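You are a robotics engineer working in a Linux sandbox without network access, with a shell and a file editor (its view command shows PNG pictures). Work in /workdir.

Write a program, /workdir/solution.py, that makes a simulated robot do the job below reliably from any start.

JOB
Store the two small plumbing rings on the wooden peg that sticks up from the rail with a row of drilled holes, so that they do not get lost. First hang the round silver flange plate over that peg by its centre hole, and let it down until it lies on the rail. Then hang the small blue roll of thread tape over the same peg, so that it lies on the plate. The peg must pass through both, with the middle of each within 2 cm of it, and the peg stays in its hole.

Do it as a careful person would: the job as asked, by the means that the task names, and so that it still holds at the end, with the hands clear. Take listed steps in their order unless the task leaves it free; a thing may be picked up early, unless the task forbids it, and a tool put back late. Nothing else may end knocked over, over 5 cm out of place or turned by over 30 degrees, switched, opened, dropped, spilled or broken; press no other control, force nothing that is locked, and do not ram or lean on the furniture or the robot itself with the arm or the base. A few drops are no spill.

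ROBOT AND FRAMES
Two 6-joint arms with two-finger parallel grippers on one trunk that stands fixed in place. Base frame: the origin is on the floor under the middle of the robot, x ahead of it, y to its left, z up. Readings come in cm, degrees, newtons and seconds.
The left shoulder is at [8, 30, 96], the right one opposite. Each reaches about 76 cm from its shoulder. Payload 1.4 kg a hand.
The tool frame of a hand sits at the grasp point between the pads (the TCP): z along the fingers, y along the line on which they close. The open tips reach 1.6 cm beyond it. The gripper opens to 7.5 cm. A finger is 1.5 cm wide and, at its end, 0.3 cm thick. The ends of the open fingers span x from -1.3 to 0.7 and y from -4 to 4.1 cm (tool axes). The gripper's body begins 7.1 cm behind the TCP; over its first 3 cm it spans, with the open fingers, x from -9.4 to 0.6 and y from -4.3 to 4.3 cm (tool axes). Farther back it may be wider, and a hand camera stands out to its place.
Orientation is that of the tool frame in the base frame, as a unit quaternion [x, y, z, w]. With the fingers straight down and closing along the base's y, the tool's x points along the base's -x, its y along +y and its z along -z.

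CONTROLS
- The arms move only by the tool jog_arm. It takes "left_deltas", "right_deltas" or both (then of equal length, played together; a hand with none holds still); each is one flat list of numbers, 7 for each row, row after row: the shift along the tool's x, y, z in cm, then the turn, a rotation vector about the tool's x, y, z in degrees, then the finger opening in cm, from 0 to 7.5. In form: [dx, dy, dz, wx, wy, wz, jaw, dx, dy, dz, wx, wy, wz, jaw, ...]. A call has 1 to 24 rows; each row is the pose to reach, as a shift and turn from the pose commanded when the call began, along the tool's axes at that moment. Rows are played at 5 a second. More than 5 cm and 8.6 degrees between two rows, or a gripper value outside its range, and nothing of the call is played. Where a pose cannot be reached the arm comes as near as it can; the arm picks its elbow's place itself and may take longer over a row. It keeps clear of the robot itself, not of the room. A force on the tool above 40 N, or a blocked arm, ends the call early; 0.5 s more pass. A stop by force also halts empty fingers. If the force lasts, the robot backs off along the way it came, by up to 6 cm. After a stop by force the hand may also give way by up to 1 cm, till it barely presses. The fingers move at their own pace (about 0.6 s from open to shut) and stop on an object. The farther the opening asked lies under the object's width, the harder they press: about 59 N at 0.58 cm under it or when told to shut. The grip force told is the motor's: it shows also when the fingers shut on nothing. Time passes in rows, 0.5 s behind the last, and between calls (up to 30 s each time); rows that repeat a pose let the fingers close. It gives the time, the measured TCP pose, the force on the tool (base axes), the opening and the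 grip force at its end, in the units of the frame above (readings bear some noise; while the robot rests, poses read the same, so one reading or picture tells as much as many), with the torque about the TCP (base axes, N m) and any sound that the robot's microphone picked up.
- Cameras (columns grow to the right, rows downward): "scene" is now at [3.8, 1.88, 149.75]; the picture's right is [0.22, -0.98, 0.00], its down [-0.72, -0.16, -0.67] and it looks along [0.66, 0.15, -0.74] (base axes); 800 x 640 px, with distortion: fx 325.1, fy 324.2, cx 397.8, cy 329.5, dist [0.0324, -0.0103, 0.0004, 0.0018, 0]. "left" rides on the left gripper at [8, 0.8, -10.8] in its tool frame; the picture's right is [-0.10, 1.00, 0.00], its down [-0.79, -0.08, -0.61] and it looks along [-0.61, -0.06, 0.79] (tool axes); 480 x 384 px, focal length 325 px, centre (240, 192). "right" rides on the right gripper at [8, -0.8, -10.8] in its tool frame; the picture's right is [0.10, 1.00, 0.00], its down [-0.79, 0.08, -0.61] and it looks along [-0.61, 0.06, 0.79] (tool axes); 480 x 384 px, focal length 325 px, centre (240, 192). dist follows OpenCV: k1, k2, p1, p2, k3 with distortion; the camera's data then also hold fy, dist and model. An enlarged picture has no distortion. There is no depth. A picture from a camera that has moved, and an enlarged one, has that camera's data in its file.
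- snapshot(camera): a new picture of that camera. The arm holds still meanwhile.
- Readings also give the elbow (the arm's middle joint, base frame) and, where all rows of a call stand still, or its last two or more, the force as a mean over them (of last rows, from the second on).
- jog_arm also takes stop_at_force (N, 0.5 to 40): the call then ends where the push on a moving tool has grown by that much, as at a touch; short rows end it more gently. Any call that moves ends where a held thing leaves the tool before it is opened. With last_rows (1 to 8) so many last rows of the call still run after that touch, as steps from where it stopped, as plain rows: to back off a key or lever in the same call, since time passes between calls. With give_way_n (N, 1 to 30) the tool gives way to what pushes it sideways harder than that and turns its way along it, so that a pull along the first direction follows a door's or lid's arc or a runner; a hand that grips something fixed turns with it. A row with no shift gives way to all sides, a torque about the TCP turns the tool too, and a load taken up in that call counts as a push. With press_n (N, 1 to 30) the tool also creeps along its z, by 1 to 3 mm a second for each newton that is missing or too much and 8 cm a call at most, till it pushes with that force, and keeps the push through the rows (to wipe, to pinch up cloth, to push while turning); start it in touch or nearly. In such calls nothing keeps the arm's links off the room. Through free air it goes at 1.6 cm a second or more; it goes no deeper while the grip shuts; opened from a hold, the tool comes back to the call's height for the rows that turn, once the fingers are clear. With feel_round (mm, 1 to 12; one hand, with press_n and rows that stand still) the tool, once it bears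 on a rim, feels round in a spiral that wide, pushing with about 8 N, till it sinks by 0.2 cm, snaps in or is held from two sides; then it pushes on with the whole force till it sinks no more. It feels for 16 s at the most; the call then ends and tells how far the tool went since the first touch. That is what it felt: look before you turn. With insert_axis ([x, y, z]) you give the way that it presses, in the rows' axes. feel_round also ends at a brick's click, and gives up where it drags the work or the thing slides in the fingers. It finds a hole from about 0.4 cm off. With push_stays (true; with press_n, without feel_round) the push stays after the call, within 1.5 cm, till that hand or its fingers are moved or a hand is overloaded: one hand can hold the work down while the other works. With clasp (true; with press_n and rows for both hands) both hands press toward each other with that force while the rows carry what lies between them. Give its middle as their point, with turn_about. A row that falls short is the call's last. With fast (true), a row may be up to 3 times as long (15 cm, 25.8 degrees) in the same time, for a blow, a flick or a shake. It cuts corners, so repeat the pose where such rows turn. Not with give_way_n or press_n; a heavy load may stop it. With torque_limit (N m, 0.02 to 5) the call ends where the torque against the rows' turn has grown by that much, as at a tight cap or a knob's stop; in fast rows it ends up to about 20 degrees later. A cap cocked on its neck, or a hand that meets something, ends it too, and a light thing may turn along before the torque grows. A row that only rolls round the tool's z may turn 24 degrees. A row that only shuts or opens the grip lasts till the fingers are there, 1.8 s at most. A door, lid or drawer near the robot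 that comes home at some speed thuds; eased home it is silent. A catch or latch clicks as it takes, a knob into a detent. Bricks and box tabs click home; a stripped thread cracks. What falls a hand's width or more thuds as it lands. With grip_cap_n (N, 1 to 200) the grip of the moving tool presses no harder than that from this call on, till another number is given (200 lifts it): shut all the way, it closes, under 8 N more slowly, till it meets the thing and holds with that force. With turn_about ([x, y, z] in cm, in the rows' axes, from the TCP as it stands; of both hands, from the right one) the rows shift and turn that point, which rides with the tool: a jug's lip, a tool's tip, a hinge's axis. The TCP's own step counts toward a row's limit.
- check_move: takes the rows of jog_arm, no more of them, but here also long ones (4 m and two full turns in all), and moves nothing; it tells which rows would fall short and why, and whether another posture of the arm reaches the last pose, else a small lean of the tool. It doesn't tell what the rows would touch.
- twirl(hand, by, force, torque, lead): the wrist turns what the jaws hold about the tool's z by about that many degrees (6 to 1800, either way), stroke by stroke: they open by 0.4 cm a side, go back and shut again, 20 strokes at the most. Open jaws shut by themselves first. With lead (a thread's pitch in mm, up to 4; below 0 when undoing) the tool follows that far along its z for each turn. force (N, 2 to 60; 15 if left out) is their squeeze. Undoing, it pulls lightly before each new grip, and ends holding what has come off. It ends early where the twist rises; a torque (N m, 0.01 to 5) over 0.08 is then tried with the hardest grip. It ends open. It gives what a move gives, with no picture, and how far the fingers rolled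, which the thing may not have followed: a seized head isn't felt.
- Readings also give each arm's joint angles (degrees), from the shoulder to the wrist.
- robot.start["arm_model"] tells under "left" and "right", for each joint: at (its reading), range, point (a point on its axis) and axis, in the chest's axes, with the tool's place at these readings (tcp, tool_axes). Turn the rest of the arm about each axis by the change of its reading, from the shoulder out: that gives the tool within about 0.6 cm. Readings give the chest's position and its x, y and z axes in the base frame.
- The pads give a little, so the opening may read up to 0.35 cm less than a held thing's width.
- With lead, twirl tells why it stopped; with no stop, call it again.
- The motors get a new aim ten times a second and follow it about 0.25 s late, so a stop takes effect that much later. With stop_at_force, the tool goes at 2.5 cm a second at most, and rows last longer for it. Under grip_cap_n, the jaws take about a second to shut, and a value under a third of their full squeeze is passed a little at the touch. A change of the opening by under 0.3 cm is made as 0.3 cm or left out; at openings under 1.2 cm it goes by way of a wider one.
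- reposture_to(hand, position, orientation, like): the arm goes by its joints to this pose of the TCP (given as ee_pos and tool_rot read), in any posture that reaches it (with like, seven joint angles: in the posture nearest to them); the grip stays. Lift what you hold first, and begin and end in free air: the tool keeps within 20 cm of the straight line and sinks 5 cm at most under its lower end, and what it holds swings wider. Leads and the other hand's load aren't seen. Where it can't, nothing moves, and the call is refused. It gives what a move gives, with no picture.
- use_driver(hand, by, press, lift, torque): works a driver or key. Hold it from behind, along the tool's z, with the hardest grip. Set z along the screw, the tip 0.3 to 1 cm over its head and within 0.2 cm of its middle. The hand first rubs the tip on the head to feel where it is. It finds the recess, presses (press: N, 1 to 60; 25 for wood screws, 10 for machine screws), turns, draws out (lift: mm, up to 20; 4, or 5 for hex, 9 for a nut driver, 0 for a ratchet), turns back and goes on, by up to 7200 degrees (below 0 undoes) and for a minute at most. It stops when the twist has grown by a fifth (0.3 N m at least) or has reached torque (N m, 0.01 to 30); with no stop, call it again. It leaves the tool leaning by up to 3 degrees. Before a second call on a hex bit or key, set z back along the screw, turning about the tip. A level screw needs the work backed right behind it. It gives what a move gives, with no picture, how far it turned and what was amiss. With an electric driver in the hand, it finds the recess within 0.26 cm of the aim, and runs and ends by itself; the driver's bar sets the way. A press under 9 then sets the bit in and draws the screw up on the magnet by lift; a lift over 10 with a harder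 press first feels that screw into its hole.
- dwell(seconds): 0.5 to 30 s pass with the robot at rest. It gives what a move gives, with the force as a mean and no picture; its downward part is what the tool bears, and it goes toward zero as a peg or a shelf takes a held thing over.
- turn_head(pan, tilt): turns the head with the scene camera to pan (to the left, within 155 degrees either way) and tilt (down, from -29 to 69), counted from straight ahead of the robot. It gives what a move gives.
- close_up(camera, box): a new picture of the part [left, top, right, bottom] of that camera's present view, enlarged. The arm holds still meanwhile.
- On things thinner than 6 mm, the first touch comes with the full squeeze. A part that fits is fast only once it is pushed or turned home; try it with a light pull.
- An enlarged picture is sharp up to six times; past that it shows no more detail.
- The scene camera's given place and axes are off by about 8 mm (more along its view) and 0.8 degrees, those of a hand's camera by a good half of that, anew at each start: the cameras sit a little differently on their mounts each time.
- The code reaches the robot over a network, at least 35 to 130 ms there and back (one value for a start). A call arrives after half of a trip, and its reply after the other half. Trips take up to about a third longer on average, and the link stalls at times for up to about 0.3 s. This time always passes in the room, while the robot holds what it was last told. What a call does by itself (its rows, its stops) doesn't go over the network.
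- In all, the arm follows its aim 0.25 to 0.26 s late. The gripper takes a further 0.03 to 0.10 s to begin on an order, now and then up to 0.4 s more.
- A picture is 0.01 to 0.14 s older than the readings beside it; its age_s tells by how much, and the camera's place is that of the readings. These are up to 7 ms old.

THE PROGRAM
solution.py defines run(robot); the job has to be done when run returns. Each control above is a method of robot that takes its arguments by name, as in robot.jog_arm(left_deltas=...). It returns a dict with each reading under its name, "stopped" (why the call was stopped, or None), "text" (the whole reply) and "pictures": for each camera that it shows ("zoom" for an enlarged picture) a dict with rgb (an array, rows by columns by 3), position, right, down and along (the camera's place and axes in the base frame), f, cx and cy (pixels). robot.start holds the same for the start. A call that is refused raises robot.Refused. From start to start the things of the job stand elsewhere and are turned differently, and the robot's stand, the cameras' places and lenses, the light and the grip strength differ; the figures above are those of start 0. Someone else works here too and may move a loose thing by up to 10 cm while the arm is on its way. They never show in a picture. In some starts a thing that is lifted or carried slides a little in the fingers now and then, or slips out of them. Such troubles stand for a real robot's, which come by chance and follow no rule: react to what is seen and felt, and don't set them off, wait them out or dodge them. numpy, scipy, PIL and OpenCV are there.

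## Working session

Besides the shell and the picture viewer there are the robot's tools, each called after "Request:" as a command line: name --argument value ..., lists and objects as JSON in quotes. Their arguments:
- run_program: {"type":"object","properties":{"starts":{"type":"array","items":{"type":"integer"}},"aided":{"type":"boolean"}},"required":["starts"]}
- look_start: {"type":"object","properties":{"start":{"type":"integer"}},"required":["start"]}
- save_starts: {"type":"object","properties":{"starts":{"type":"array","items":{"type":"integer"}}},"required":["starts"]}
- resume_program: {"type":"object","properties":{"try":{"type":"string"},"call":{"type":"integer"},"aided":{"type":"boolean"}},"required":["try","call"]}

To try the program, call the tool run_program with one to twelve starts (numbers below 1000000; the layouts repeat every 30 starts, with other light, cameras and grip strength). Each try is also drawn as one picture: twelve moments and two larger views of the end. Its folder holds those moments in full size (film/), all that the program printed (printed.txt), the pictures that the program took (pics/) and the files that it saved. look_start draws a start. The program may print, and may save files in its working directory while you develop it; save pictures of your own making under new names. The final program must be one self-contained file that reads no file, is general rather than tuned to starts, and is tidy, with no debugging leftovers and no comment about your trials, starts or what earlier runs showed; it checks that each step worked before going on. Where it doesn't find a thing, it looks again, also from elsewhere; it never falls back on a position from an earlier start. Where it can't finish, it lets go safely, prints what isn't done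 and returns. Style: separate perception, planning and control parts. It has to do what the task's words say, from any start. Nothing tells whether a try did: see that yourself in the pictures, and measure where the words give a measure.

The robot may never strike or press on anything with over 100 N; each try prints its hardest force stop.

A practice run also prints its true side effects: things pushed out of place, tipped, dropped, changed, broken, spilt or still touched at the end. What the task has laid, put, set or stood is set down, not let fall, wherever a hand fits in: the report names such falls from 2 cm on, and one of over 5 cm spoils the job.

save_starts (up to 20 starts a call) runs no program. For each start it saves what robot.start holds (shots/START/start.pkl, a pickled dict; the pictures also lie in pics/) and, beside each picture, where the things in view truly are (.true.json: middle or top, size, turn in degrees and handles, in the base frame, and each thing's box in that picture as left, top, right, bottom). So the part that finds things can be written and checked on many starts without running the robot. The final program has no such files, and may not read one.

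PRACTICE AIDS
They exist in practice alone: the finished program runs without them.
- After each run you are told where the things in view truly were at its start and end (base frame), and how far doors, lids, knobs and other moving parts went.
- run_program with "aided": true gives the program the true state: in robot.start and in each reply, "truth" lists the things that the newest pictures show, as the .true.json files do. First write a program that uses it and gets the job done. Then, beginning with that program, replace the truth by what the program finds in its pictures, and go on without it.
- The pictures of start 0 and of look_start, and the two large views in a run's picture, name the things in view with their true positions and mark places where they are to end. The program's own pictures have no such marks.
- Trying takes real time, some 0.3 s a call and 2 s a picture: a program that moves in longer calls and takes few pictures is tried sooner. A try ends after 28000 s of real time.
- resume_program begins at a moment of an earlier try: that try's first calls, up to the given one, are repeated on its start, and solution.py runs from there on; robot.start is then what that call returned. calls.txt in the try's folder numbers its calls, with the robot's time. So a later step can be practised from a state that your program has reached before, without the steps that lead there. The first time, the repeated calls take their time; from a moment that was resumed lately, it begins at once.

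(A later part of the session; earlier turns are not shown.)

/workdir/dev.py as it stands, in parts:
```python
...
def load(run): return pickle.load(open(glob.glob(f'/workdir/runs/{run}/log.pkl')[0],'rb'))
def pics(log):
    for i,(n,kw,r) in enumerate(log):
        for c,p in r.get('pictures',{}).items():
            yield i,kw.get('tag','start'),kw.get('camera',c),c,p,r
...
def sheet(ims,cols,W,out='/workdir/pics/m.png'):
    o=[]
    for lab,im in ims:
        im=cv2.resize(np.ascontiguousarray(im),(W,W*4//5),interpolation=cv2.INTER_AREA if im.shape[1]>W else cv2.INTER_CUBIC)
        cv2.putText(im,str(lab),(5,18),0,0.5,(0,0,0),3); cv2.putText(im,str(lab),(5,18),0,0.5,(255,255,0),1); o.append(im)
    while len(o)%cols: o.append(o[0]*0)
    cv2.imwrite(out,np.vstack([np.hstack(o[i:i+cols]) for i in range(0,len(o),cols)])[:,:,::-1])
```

View /workdir/pics/m.png

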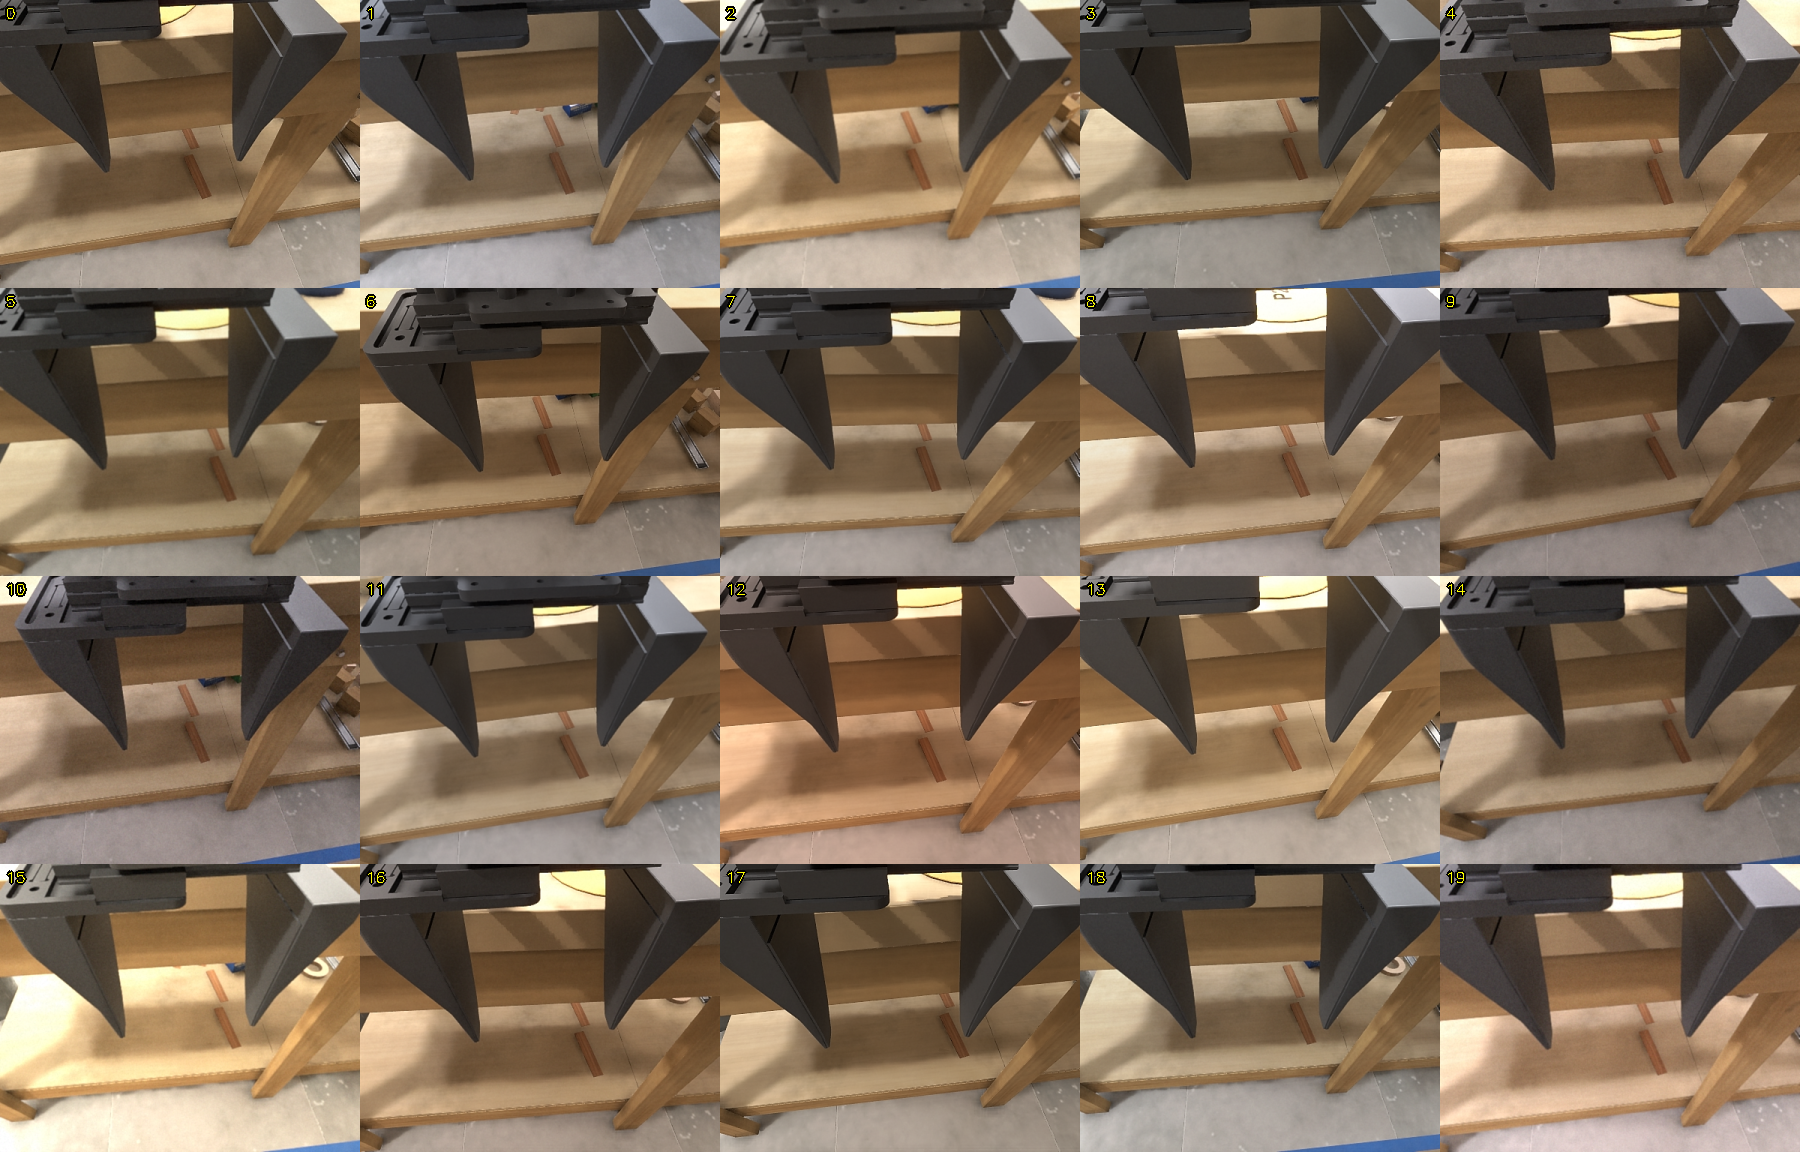

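View /workdir/pics/f.png

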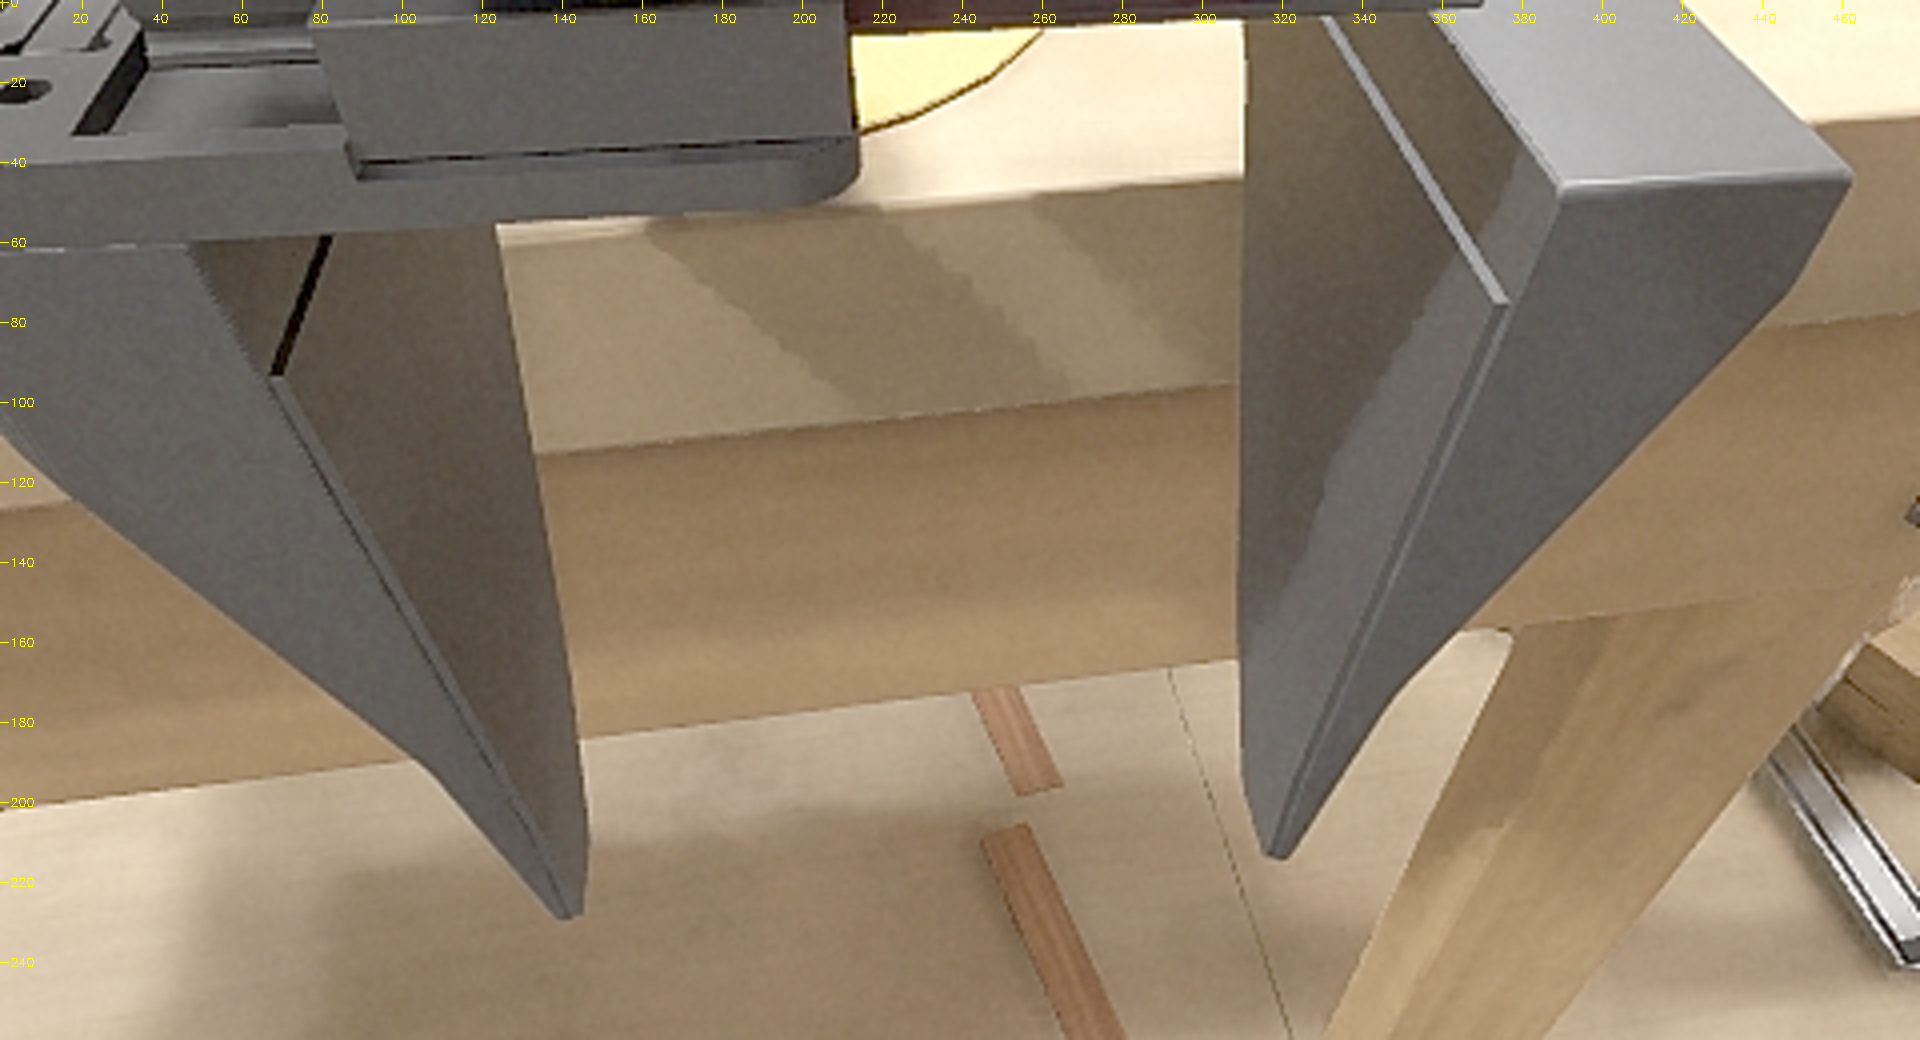

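```bash
cd /workdir; ls; cat lib.py; cat dev.py; cat solution.py; cat sheet.py
```

```text
__pycache__
dev.py
lib.py
list.py
mont.py
pics
runs
sheet.py
shots
solution.py
start0
t1.py
import numpy as np, pickle
from scipy.spatial.transform import Rotation as Rot
from scipy.optimize import least_squares
BASE=np.array([6.,30.])
def tool_rot(az,tilt,roll=0):
    a,t=np.radians([az,tilt])
    z=np.array([np.sin(t)*np.cos(a),np.sin(t)*np.sin(a),-np.cos(t)])
    y=np.array([-np.sin(a),np.cos(a),0])
    return np.column_stack([np.cross(y,z),y,z])@Rot.from_euler('z',roll,degrees=True).as_matrix()
def azim(p): return np.degrees(np.arctan2(p[1]-BASE[1],p[0]-BASE[0]))
class Kin:
    def __init__(s,start,hand='left'):
        m=start['arm_model'][hand]; s.at=np.array(m['at']); s.pt=np.array(m['point'])+start['chest position']; s.ax=np.array(m['axis'])
        s.tcp=np.array(m['tcp'])+start['chest position']; s.R=np.array(m['tool_axes']).T; s.rng=np.array(m['range'])
    def fk(s,q):
        p=s.tcp.copy(); R=s.R.copy()
        for i in range(6,-1,-1):
            if i==2: continue
            r=Rot.from_rotvec(s.ax[i]/np.linalg.norm(s.ax[i])*np.radians(q[i]-s.at[i])).as_matrix()
            p=s.pt[i]+r@(p-s.pt[i]); R=r@R
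        return p,R
    def ik(s,p,R,q0=None):
        idx=[0,1,3,4,5,6]
        def f(x):
            q=np.zeros(7); q[idx]=x; pp,RR=s.fk(q)
            return np.r_[pp-p,Rot.from_matrix(RR@R.T).as_rotvec()*20]
        q0=s.at if q0 is None else q0
        lo=s.rng[idx,0].copy(); lo[2]=14
        r=least_squares(f,np.array(q0)[idx],bounds=(lo,s.rng[idx,1]))
        q=np.zeros(7); q[idx]=r.x
        return q,np.linalg.norm(r.fun)
def px(p,X):
    d=np.array(X)-p['position']; z=d@p['along']
    return np.array([p['cx']+p['f']*(d@p['right'])/z, p['cy']+p['f']*(d@p['down'])/z])
class Arm:
    def __init__(s,robot,hand='left'):
        s.robot=robot; s.hand=hand; s.r=robot.start; s.jaw=7.5; s.log=[]
        s.cp,s.cR=s.p.copy(),s.R.copy()
    @property
    def p(s): return np.array(s.r[s.hand+'_ee_pos'])
    @property
    def R(s): return Rot.from_quat(s.r[s.hand+'_tool_rot']).as_matrix()
    def cmd(s,p,R=None,jaw=None,step=3.,hold=0,**kw):
        R=s.cR if R is None else R
        jaw=s.jaw if jaw is None else jaw
        d=s.cR.T@(np.array(p)-s.cp); w=np.degrees(Rot.from_matrix(s.cR.T@R).as_rotvec())
        n=max(1,int(np.ceil(max(np.linalg.norm(d)/step,np.linalg.norm(w)/6))))
        rows=[np.r_[d*k/n,w*k/n,jaw] for k in range(1,n+1)]
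        rows+=[rows[-1]]*hold
        s.r=s.robot.jog_arm(**{s.hand+'_deltas':[float(v) for v in np.concatenate(rows)]},**kw)
        s.cp,s.cR,s.jaw=np.array(p,float),R,jaw
        s.show()
        return s.r
    def show(s):
        r=s.r;h=s.hand
        print('t',r['time'],'cmd',s.cp.round(2),'err',(s.p-s.cp).round(2),'rot',np.degrees(Rot.from_matrix(s.cR.T@s.R).as_rotvec()).round(1),'F',r[h+'_wrist_force'],'T',r[h+'_ft_torque'],'jaw',r[h+'_opening'],r[h+'_gripper_force'],'q',r[h+'_joint angles'],r['stopped'] or '')
    def go(s,p,R=None,**kw):
        R=s.R if R is None else R
        return s.cmd(s.cp+np.array(p)-s.p,R@s.R.T@s.cR,**kw)
def truth(r,n):
    for t in r['truth']:
        if t['name']==n: return t
def zoom_at(robot,cam,pic,X,w):
    u,v=px(pic,X); H,W=pic['rgb'].shape[:2]
    u=np.clip(u,w,W-w); v=np.clip(v,.8*w,H-.8*w)
    return robot.close_up(camera=cam,box=[float(u-w),float(v-w*.8),float(u+w),float(v+w*.8)])
NAMES=['pipe flange','thread tape','joining peg','dowelled rail']
class Rec:
    """Wraps the robot: keeps every reply."""
    def __init__(s,robot):
        s._r=robot; s.start=robot.start; s.Refused=robot.Refused; s.log=[('start',{},s._strip(robot.start))]; s.tag=''
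    def _strip(s,r):
        d={k:v for k,v in r.items() if k not in('text',)}
        if 'truth' in d: d['truth']=[t for t in d['truth'] if t['name'] in NAMES]
        return d
    def __getattr__(s,n):
        f=getattr(s._r,n)
        def g(**kw):
            r=f(**kw); s.log.append((n,dict(kw,tag=s.tag),s._strip(r))); return r
        return g
    def save(s): pickle.dump(s.log,open('log.pkl','wb'))
import pickle,glob,cv2,numpy as np
def load(run): return pickle.load(open(glob.glob(f'/workdir/runs/{run}/log.pkl')[0],'rb'))
def pics(log):
    for i,(n,kw,r) in enumerate(log):
        for c,p in r.get('pictures',{}).items():
            yield i,kw.get('tag','start'),kw.get('camera',c),c,p,r
def tr(log,name,i=None):
    for n,kw,r in (log if i is None else log[:i+1][::-1]):
        for t in r.get('truth',[]):
            if t['name']==name: return t
def sheet(ims,cols,W,out='/workdir/pics/m.png'):
    o=[]
    for lab,im in ims:
        im=cv2.resize(np.ascontiguousarray(im),(W,W*4//5),interpolation=cv2.INTER_AREA if im.shape[1]>W else cv2.INTER_CUBIC)
        cv2.putText(im,str(lab),(5,18),0,0.5,(0,0,0),3); cv2.putText(im,str(lab),(5,18),0,0.5,(255,255,0),1); o.append(im)
    while len(o)%cols: o.append(o[0]*0)
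    cv2.imwrite(out,np.vstack([np.hstack(o[i:i+cols]) for i in range(0,len(o),cols)])[:,:,::-1])
import sys; sys.path.insert(0,'/workdir')
from lib import *
def run(robot):
    robot=Rec(robot)
    try: go(robot)
    finally: robot.save()
def go(robot):
    s=robot.start; A=Arm(robot)
    F=np.array(truth(s,'pipe flange')['centre']); P=np.array(truth(s,'joining peg')['centre']); T=np.array(truth(s,'thread tape')['centre'])
    robot.tag='fingers'
    robot.close_up(camera='left',box=[120,84,360,276])
    robot.turn_head(pan=8,tilt=42)
    sc=robot.snapshot(camera='scene')['pictures']['scene']
    robot.tag='wide'; zoom_at(robot,'scene',sc,[64,8,90],sc['f']*.5)
    robot.tag='flange_s'; zoom_at(robot,'scene',sc,F,66)
    robot.tag='rail_s'; zoom_at(robot,'scene',sc,P+[0,-2.5,-1],70)
    A.cmd(A.p+[0,0,10])
    for name,X,hs,tilt in [('flange',F,[7,4,2],45),('tape',T,[7,3],45),('peg',P,[8,6,5],52)]:
        R=tool_rot(azim(X),tilt)
        rad=np.array([np.cos(np.radians(azim(X))),np.sin(np.radians(azim(X))),0])
        if name=='flange': A.cmd(X-8*rad+[0,0,11],R)
        else:
            A.cmd([A.cp[0],A.cp[1],101]); A.cmd(np.r_[(X-4*rad)[:2],102],R)
        for k,h in enumerate(hs):
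            A.cmd(X-rad*(3 if k==0 else 1)+[0,0,h],R)
            robot.tag=name
            r=robot.snapshot(camera='left')
            if k>0: zoom_at(robot,'left',r['pictures']['left'],X,130)
import sys,cv2,glob,numpy as np,os
d=sys.argv[1]; cols=int(sys.argv[2]); W=int(sys.argv[3]); sel=sys.argv[4:]
fs=sorted(glob.glob(f'runs/{d}*/pics/*.png'))
if sel: fs=[f for f in fs if any(s in os.path.basename(f) for s in sel)]
ims=[]
for f in fs:
    im=cv2.imread(f)
    if im.shape[1]==480: im=im[::-1,::-1].copy()
    im=cv2.resize(im,(W,W*4//5),interpolation=cv2.INTER_AREA)
    cv2.putText(im,os.path.basename(f)[:-4],(5,20),0,0.6,(0,255,255),2); ims.append(im)
while len(ims)%cols: ims.append(ims[0]*0)
cv2.imwrite('pics/m.png',np.vstack([np.hstack(ims[i:i+cols]) for i in range(0,len(ims),cols)]))
print([os.path.basename(f) for f in fs])
```

View /workdir/start0/pics/000_scene.png

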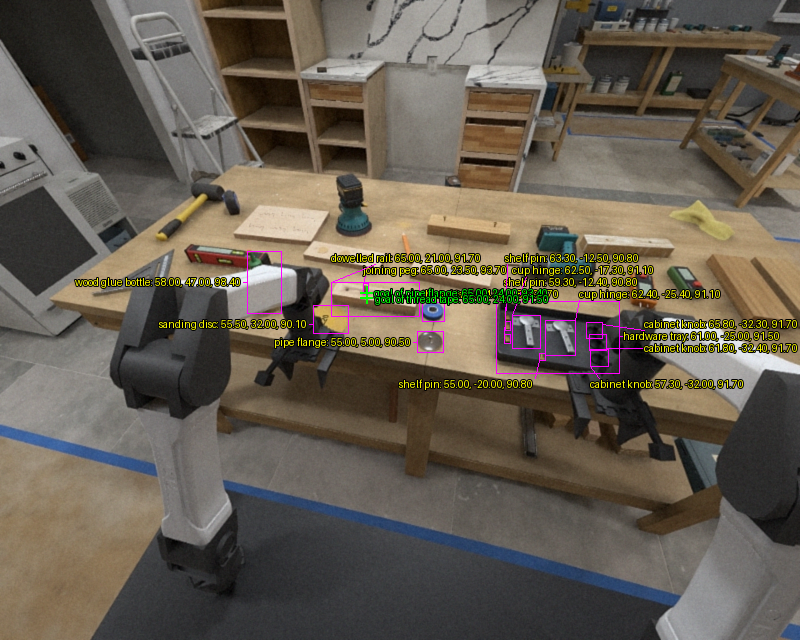

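```bash
cd /workdir; cat > m1.py <<'E'
import sys
from dev import *
tag=sys.argv[1]; key=sys.argv[2]; cols=int(sys.argv[3]); W=int(sys.argv[4]); nth=int(sys.argv[5]) if len(sys.argv)>5 else None
ims=[]
for s in [31,32,33,34,39,40,45,47,48,51]:
    log=load(f'010_start{s}')
    k=0
    for i,t,cam,c,p,r in pics(log):
        if t==tag and c==key:
            if nth is None or nth==k:
                im=p['rgb']
                if cam!='scene': im=im[::-1,::-1]
                ims.append((f'{s}:{i}',im))
            k+=1
sheet(ims,cols,W)
E
python m1.py wide zoom 3 560
```

```text
(no output)
```

View /workdir/pics/m.png

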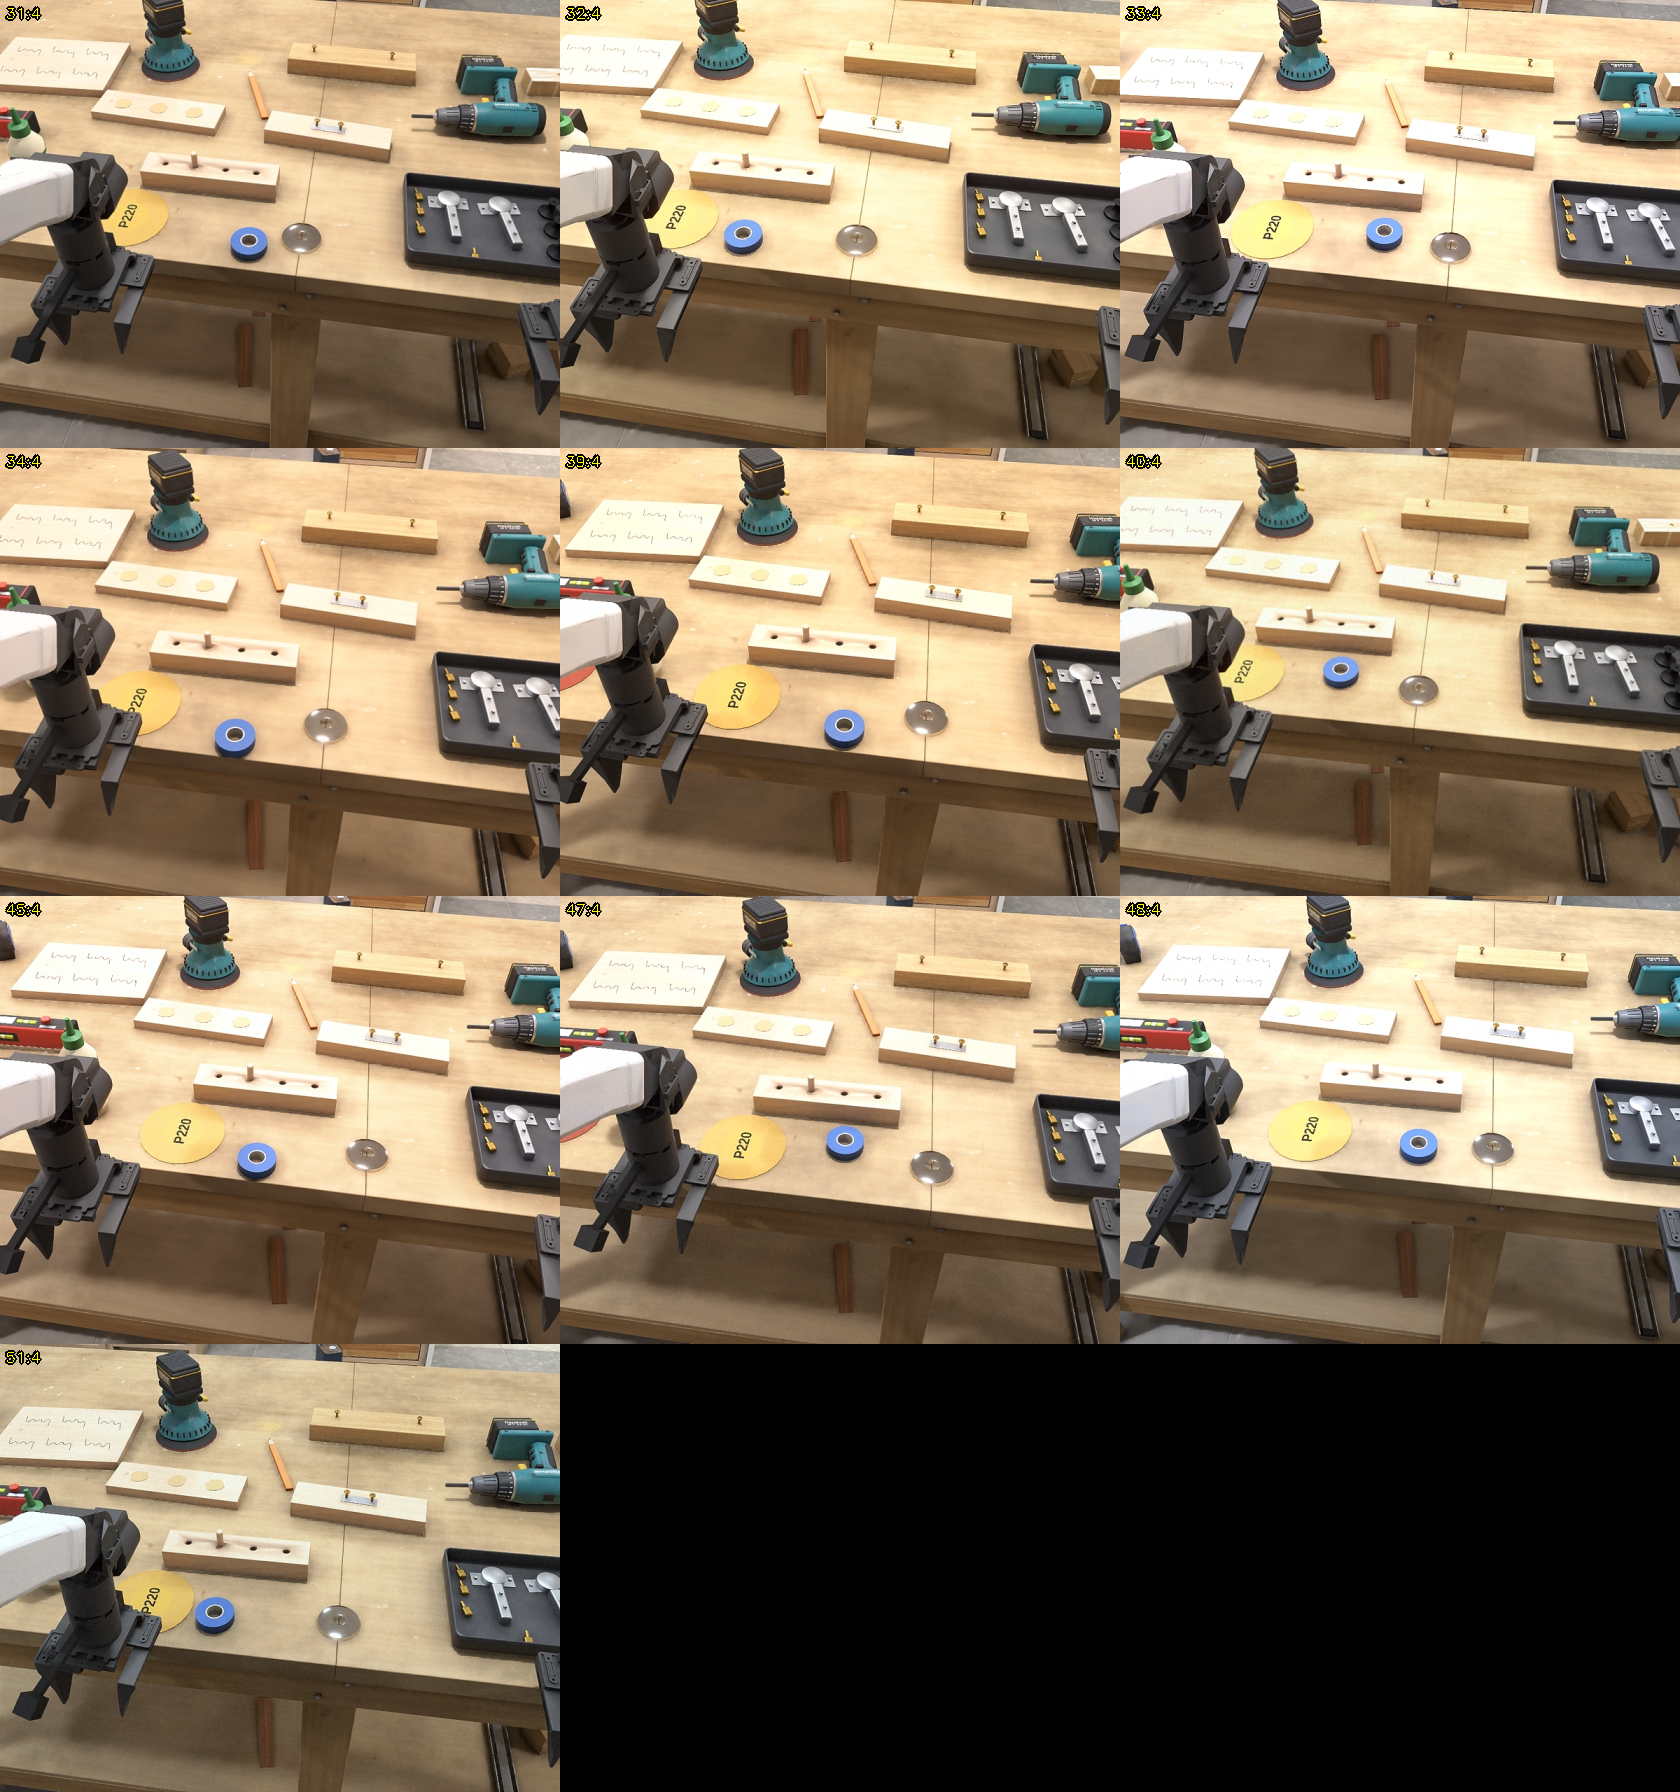

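```bash
cd /workdir; python m1.py flange left 4 420 1; cp pics/m.png pics/a.png; python m1.py peg left 4 420 2; cp pics/m.png pics/b.png
```

```text
(no output)
```

View /workdir/pics/a.png

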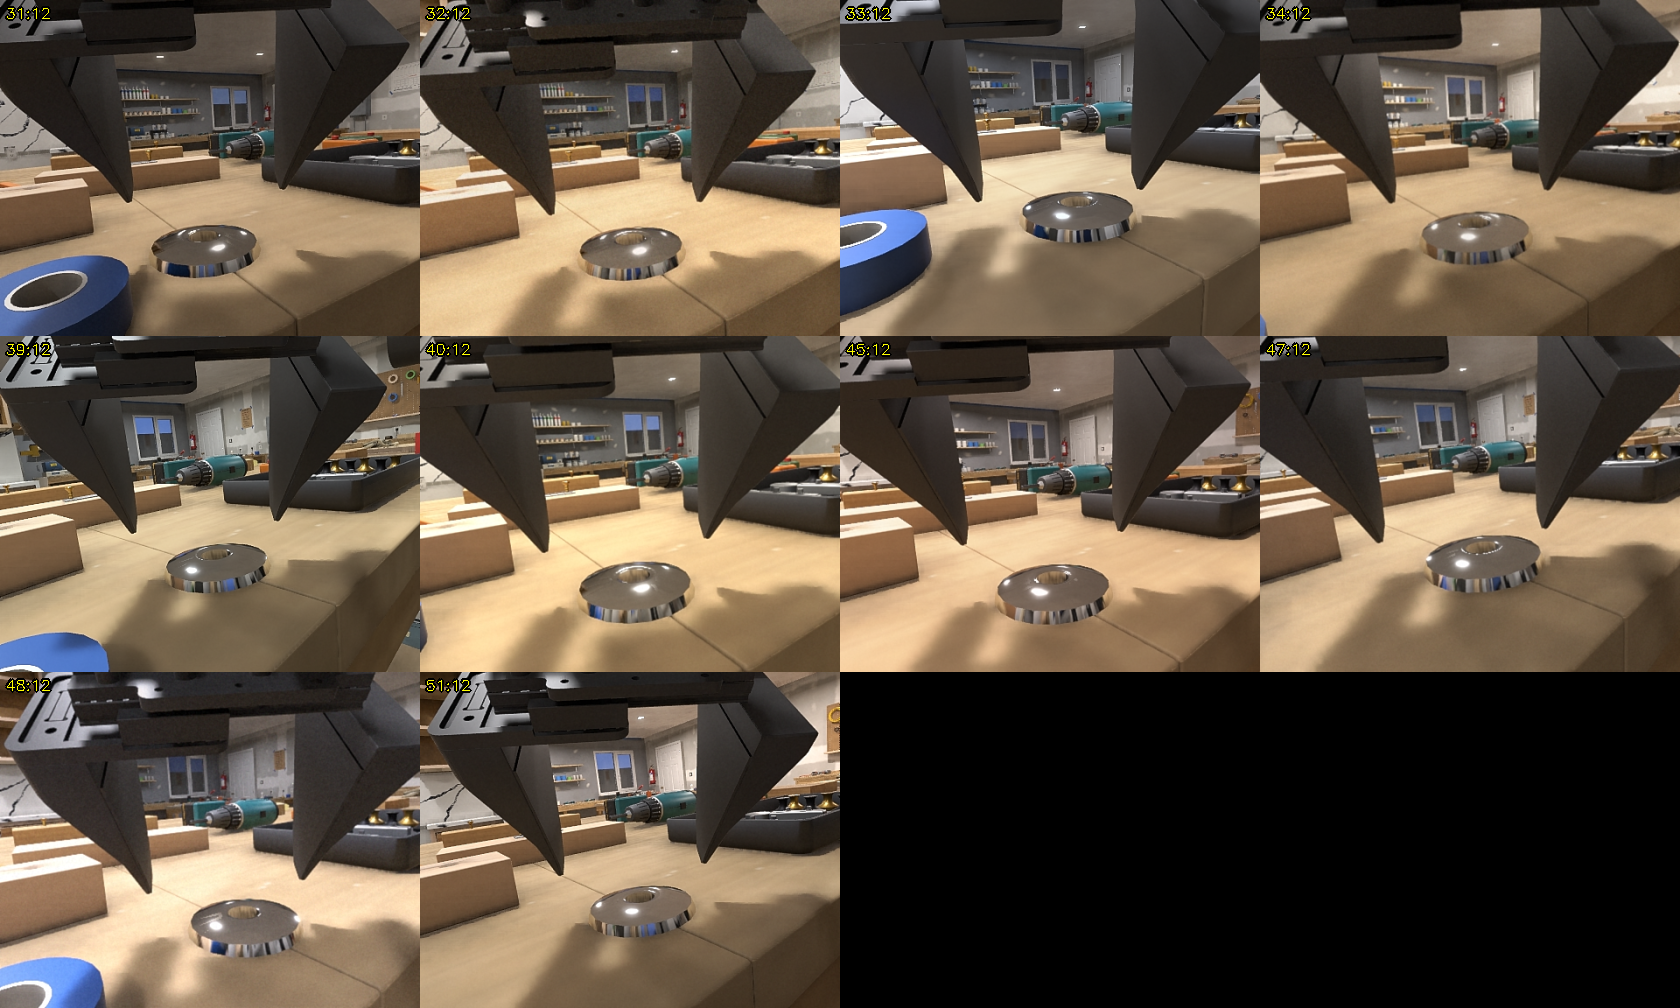

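View /workdir/pics/b.png

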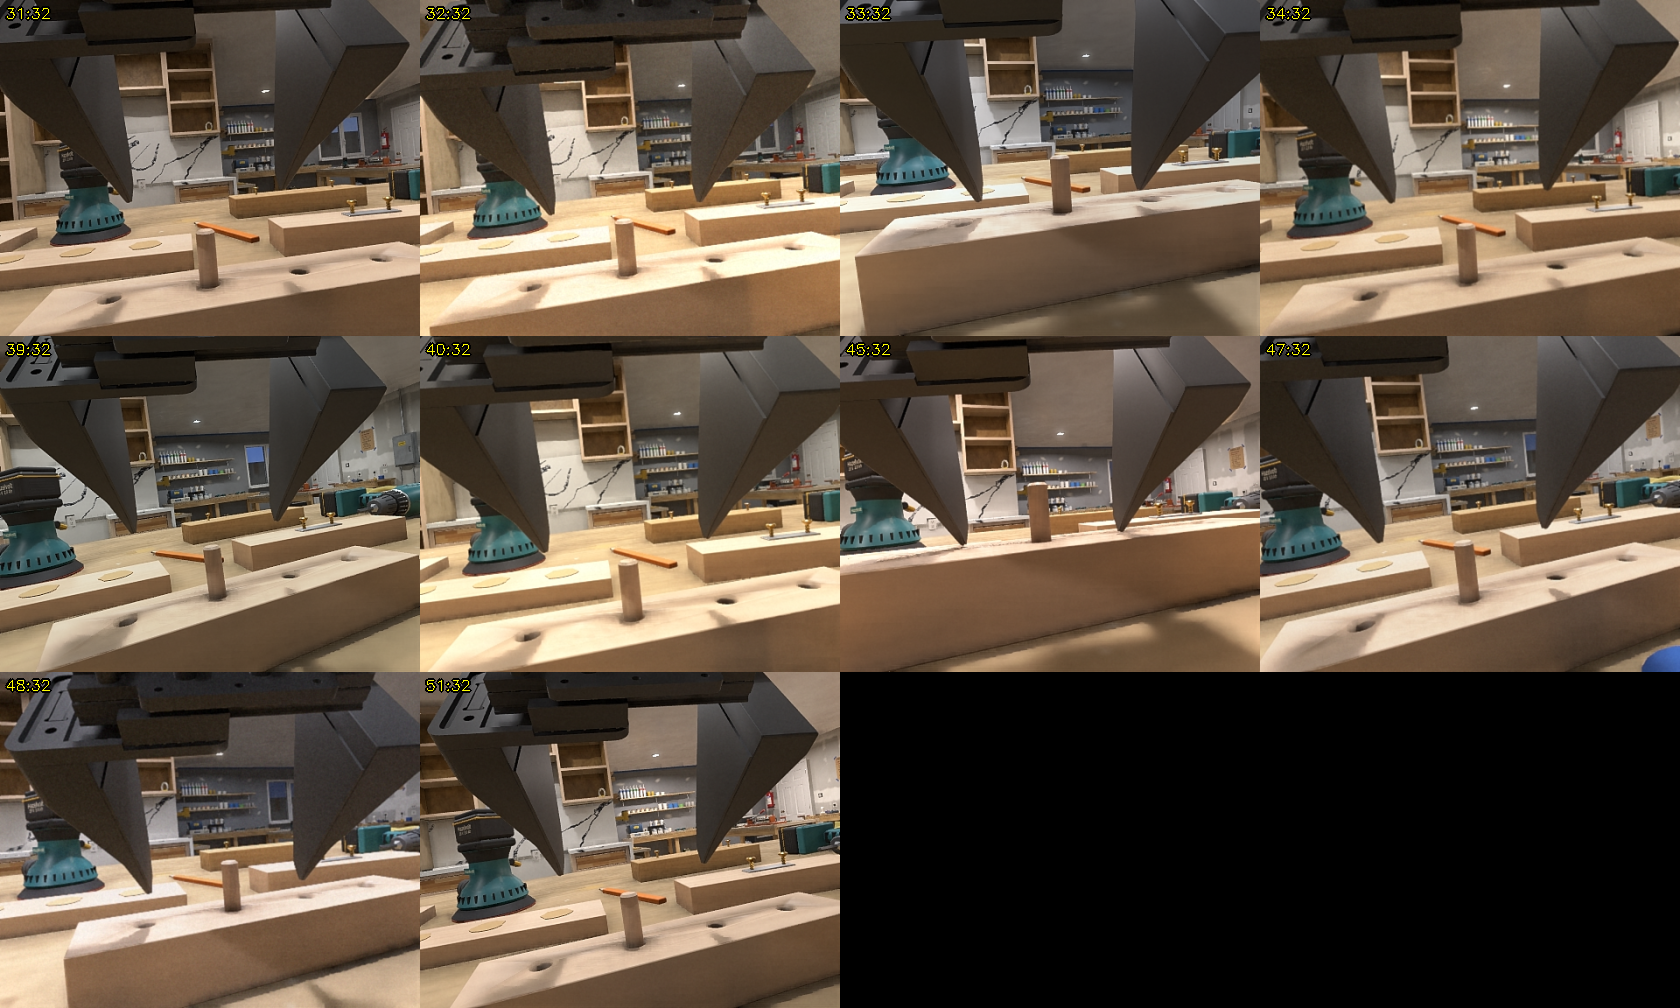

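```bash
cd /workdir; cat > t2.py <<'E'
from dev import *
from lib import *
for s in [31,32,33,34,39,40,45,47,48,51]:
    log=load(f'010_start{s}')
    r=log[0][2]; p=r['pictures']['left']
    R=Rot.from_quat(r['left_tool_rot']).as_matrix(); t=np.array(r['left_ee_pos'])
    print(s,p['f'],p['cx'],p['cy'],(R.T@(p['position']-t)).round(2),(R.T@p['along']).round(3),(R.T@p['right']).round(3),[k for k in p if k!='rgb'] if s==31 else '')
    for i,tg,cam,c,p,r in pics(log):
        if i in(1,12,13): print('   ',i,c,p['f'],p['cx'],p['cy'])
E
python t2.py; python m1.py start left 4 420; cat start0/pics/000_left.json
```

```text
31 325.0 240.0 192.0 [  8.01   0.74 -10.75] [-0.609 -0.06   0.791] [-0.098  0.995  0.   ] ['position', 'right', 'down', 'along', 'f', 'cx', 'cy', 'age_s']
    1 zoom 649.9 240.0 216.0
    12 left 325.0 240.0 192.0
    13 zoom 599.9 236.9 346.5
32 325.0 240.0 192.0 [  7.91   0.8  -10.76] [-0.609 -0.062  0.791] [-0.099  0.995  0.001] 
    1 zoom 649.9 240.0 216.0
    12 left 325.0 240.0 192.0
    13 zoom 599.9 251.4 352.6
33 325.0 240.0 192.0 [  7.97   0.82 -10.75] [-0.609 -0.061  0.791] [-0.099  0.995 -0.   ] 
    1 zoom 649.9 240.0 216.0
    12 left 325.0 240.0 192.0
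    13 zoom 599.9 248.3 348.9
34 325.0 240.0 192.0 [  7.99   0.83 -10.8 ] [-0.609 -0.059  0.791] [-0.097  0.995 -0.001] 
    1 zoom 649.9 240.0 216.0
    12 left 325.0 240.0 192.0
    13 zoom 599.9 247.9 350.8
39 325.0 240.0 192.0 [  8.     0.74 -10.75] [-0.608 -0.059  0.792] [-0.098  0.995 -0.001] 
    1 zoom 649.9 240.0 216.0
    12 left 325.0 240.0 192.0
    13 zoom 599.9 238.3 354.5
40 325.0 240.0 192.0 [  7.95   0.79 -10.74] [-0.609 -0.061  0.791] [-0.098  0.995  0.001] 
    1 zoom 649.9 240.0 216.0
    12 left 325.0 240.0 192.0
    13 zoom 599.9 246.1 353.9
45 325.0 240.0 192.0 [  7.97   0.78 -10.77] [-0.61 -0.06  0.79] [-0.097  0.995  0.001] 
    1 zoom 649.9 240.0 216.0
    12 left 325.0 240.0 192.0
    13 zoom 599.9 250.7 354.5
47 325.0 240.0 192.0 [  8.     0.82 -10.75] [-0.61  -0.058  0.79 ] [-0.097  0.995 -0.002] 
    1 zoom 649.9 240.0 216.0
    12 left 325.0 240.0 192.0
    13 zoom 599.9 251.6 350.0
48 325.0 240.0 192.0 [  8.18   0.86 -10.59] [-0.608 -0.062  0.791] [-0.1    0.995  0.001] 
    1 zoom 649.9 240.0 216.0
    12 left 325.0 240.0 192.0
    13 zoom 599.9 255.5 354.5
51 325.0 240.0 192.0 [  7.96   0.71 -10.62] [-0.609 -0.059  0.791] [-0.097  0.995 -0.001] 
    1 zoom 649.9 240.0 216.0
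    12 left 325.0 240.0 192.0
    13 zoom 599.9 246.5 353.0
{"position": [31.76, 30.9, 99.28], "right": [0.1014, 0.9948, 0.0055], "down": [0.7862, -0.0836, 0.6124], "along": [0.6096, -0.0578, -0.7906], "f": 325.0, "cx": 240.0, "cy": 192.0, "age_s": 0.037}
```

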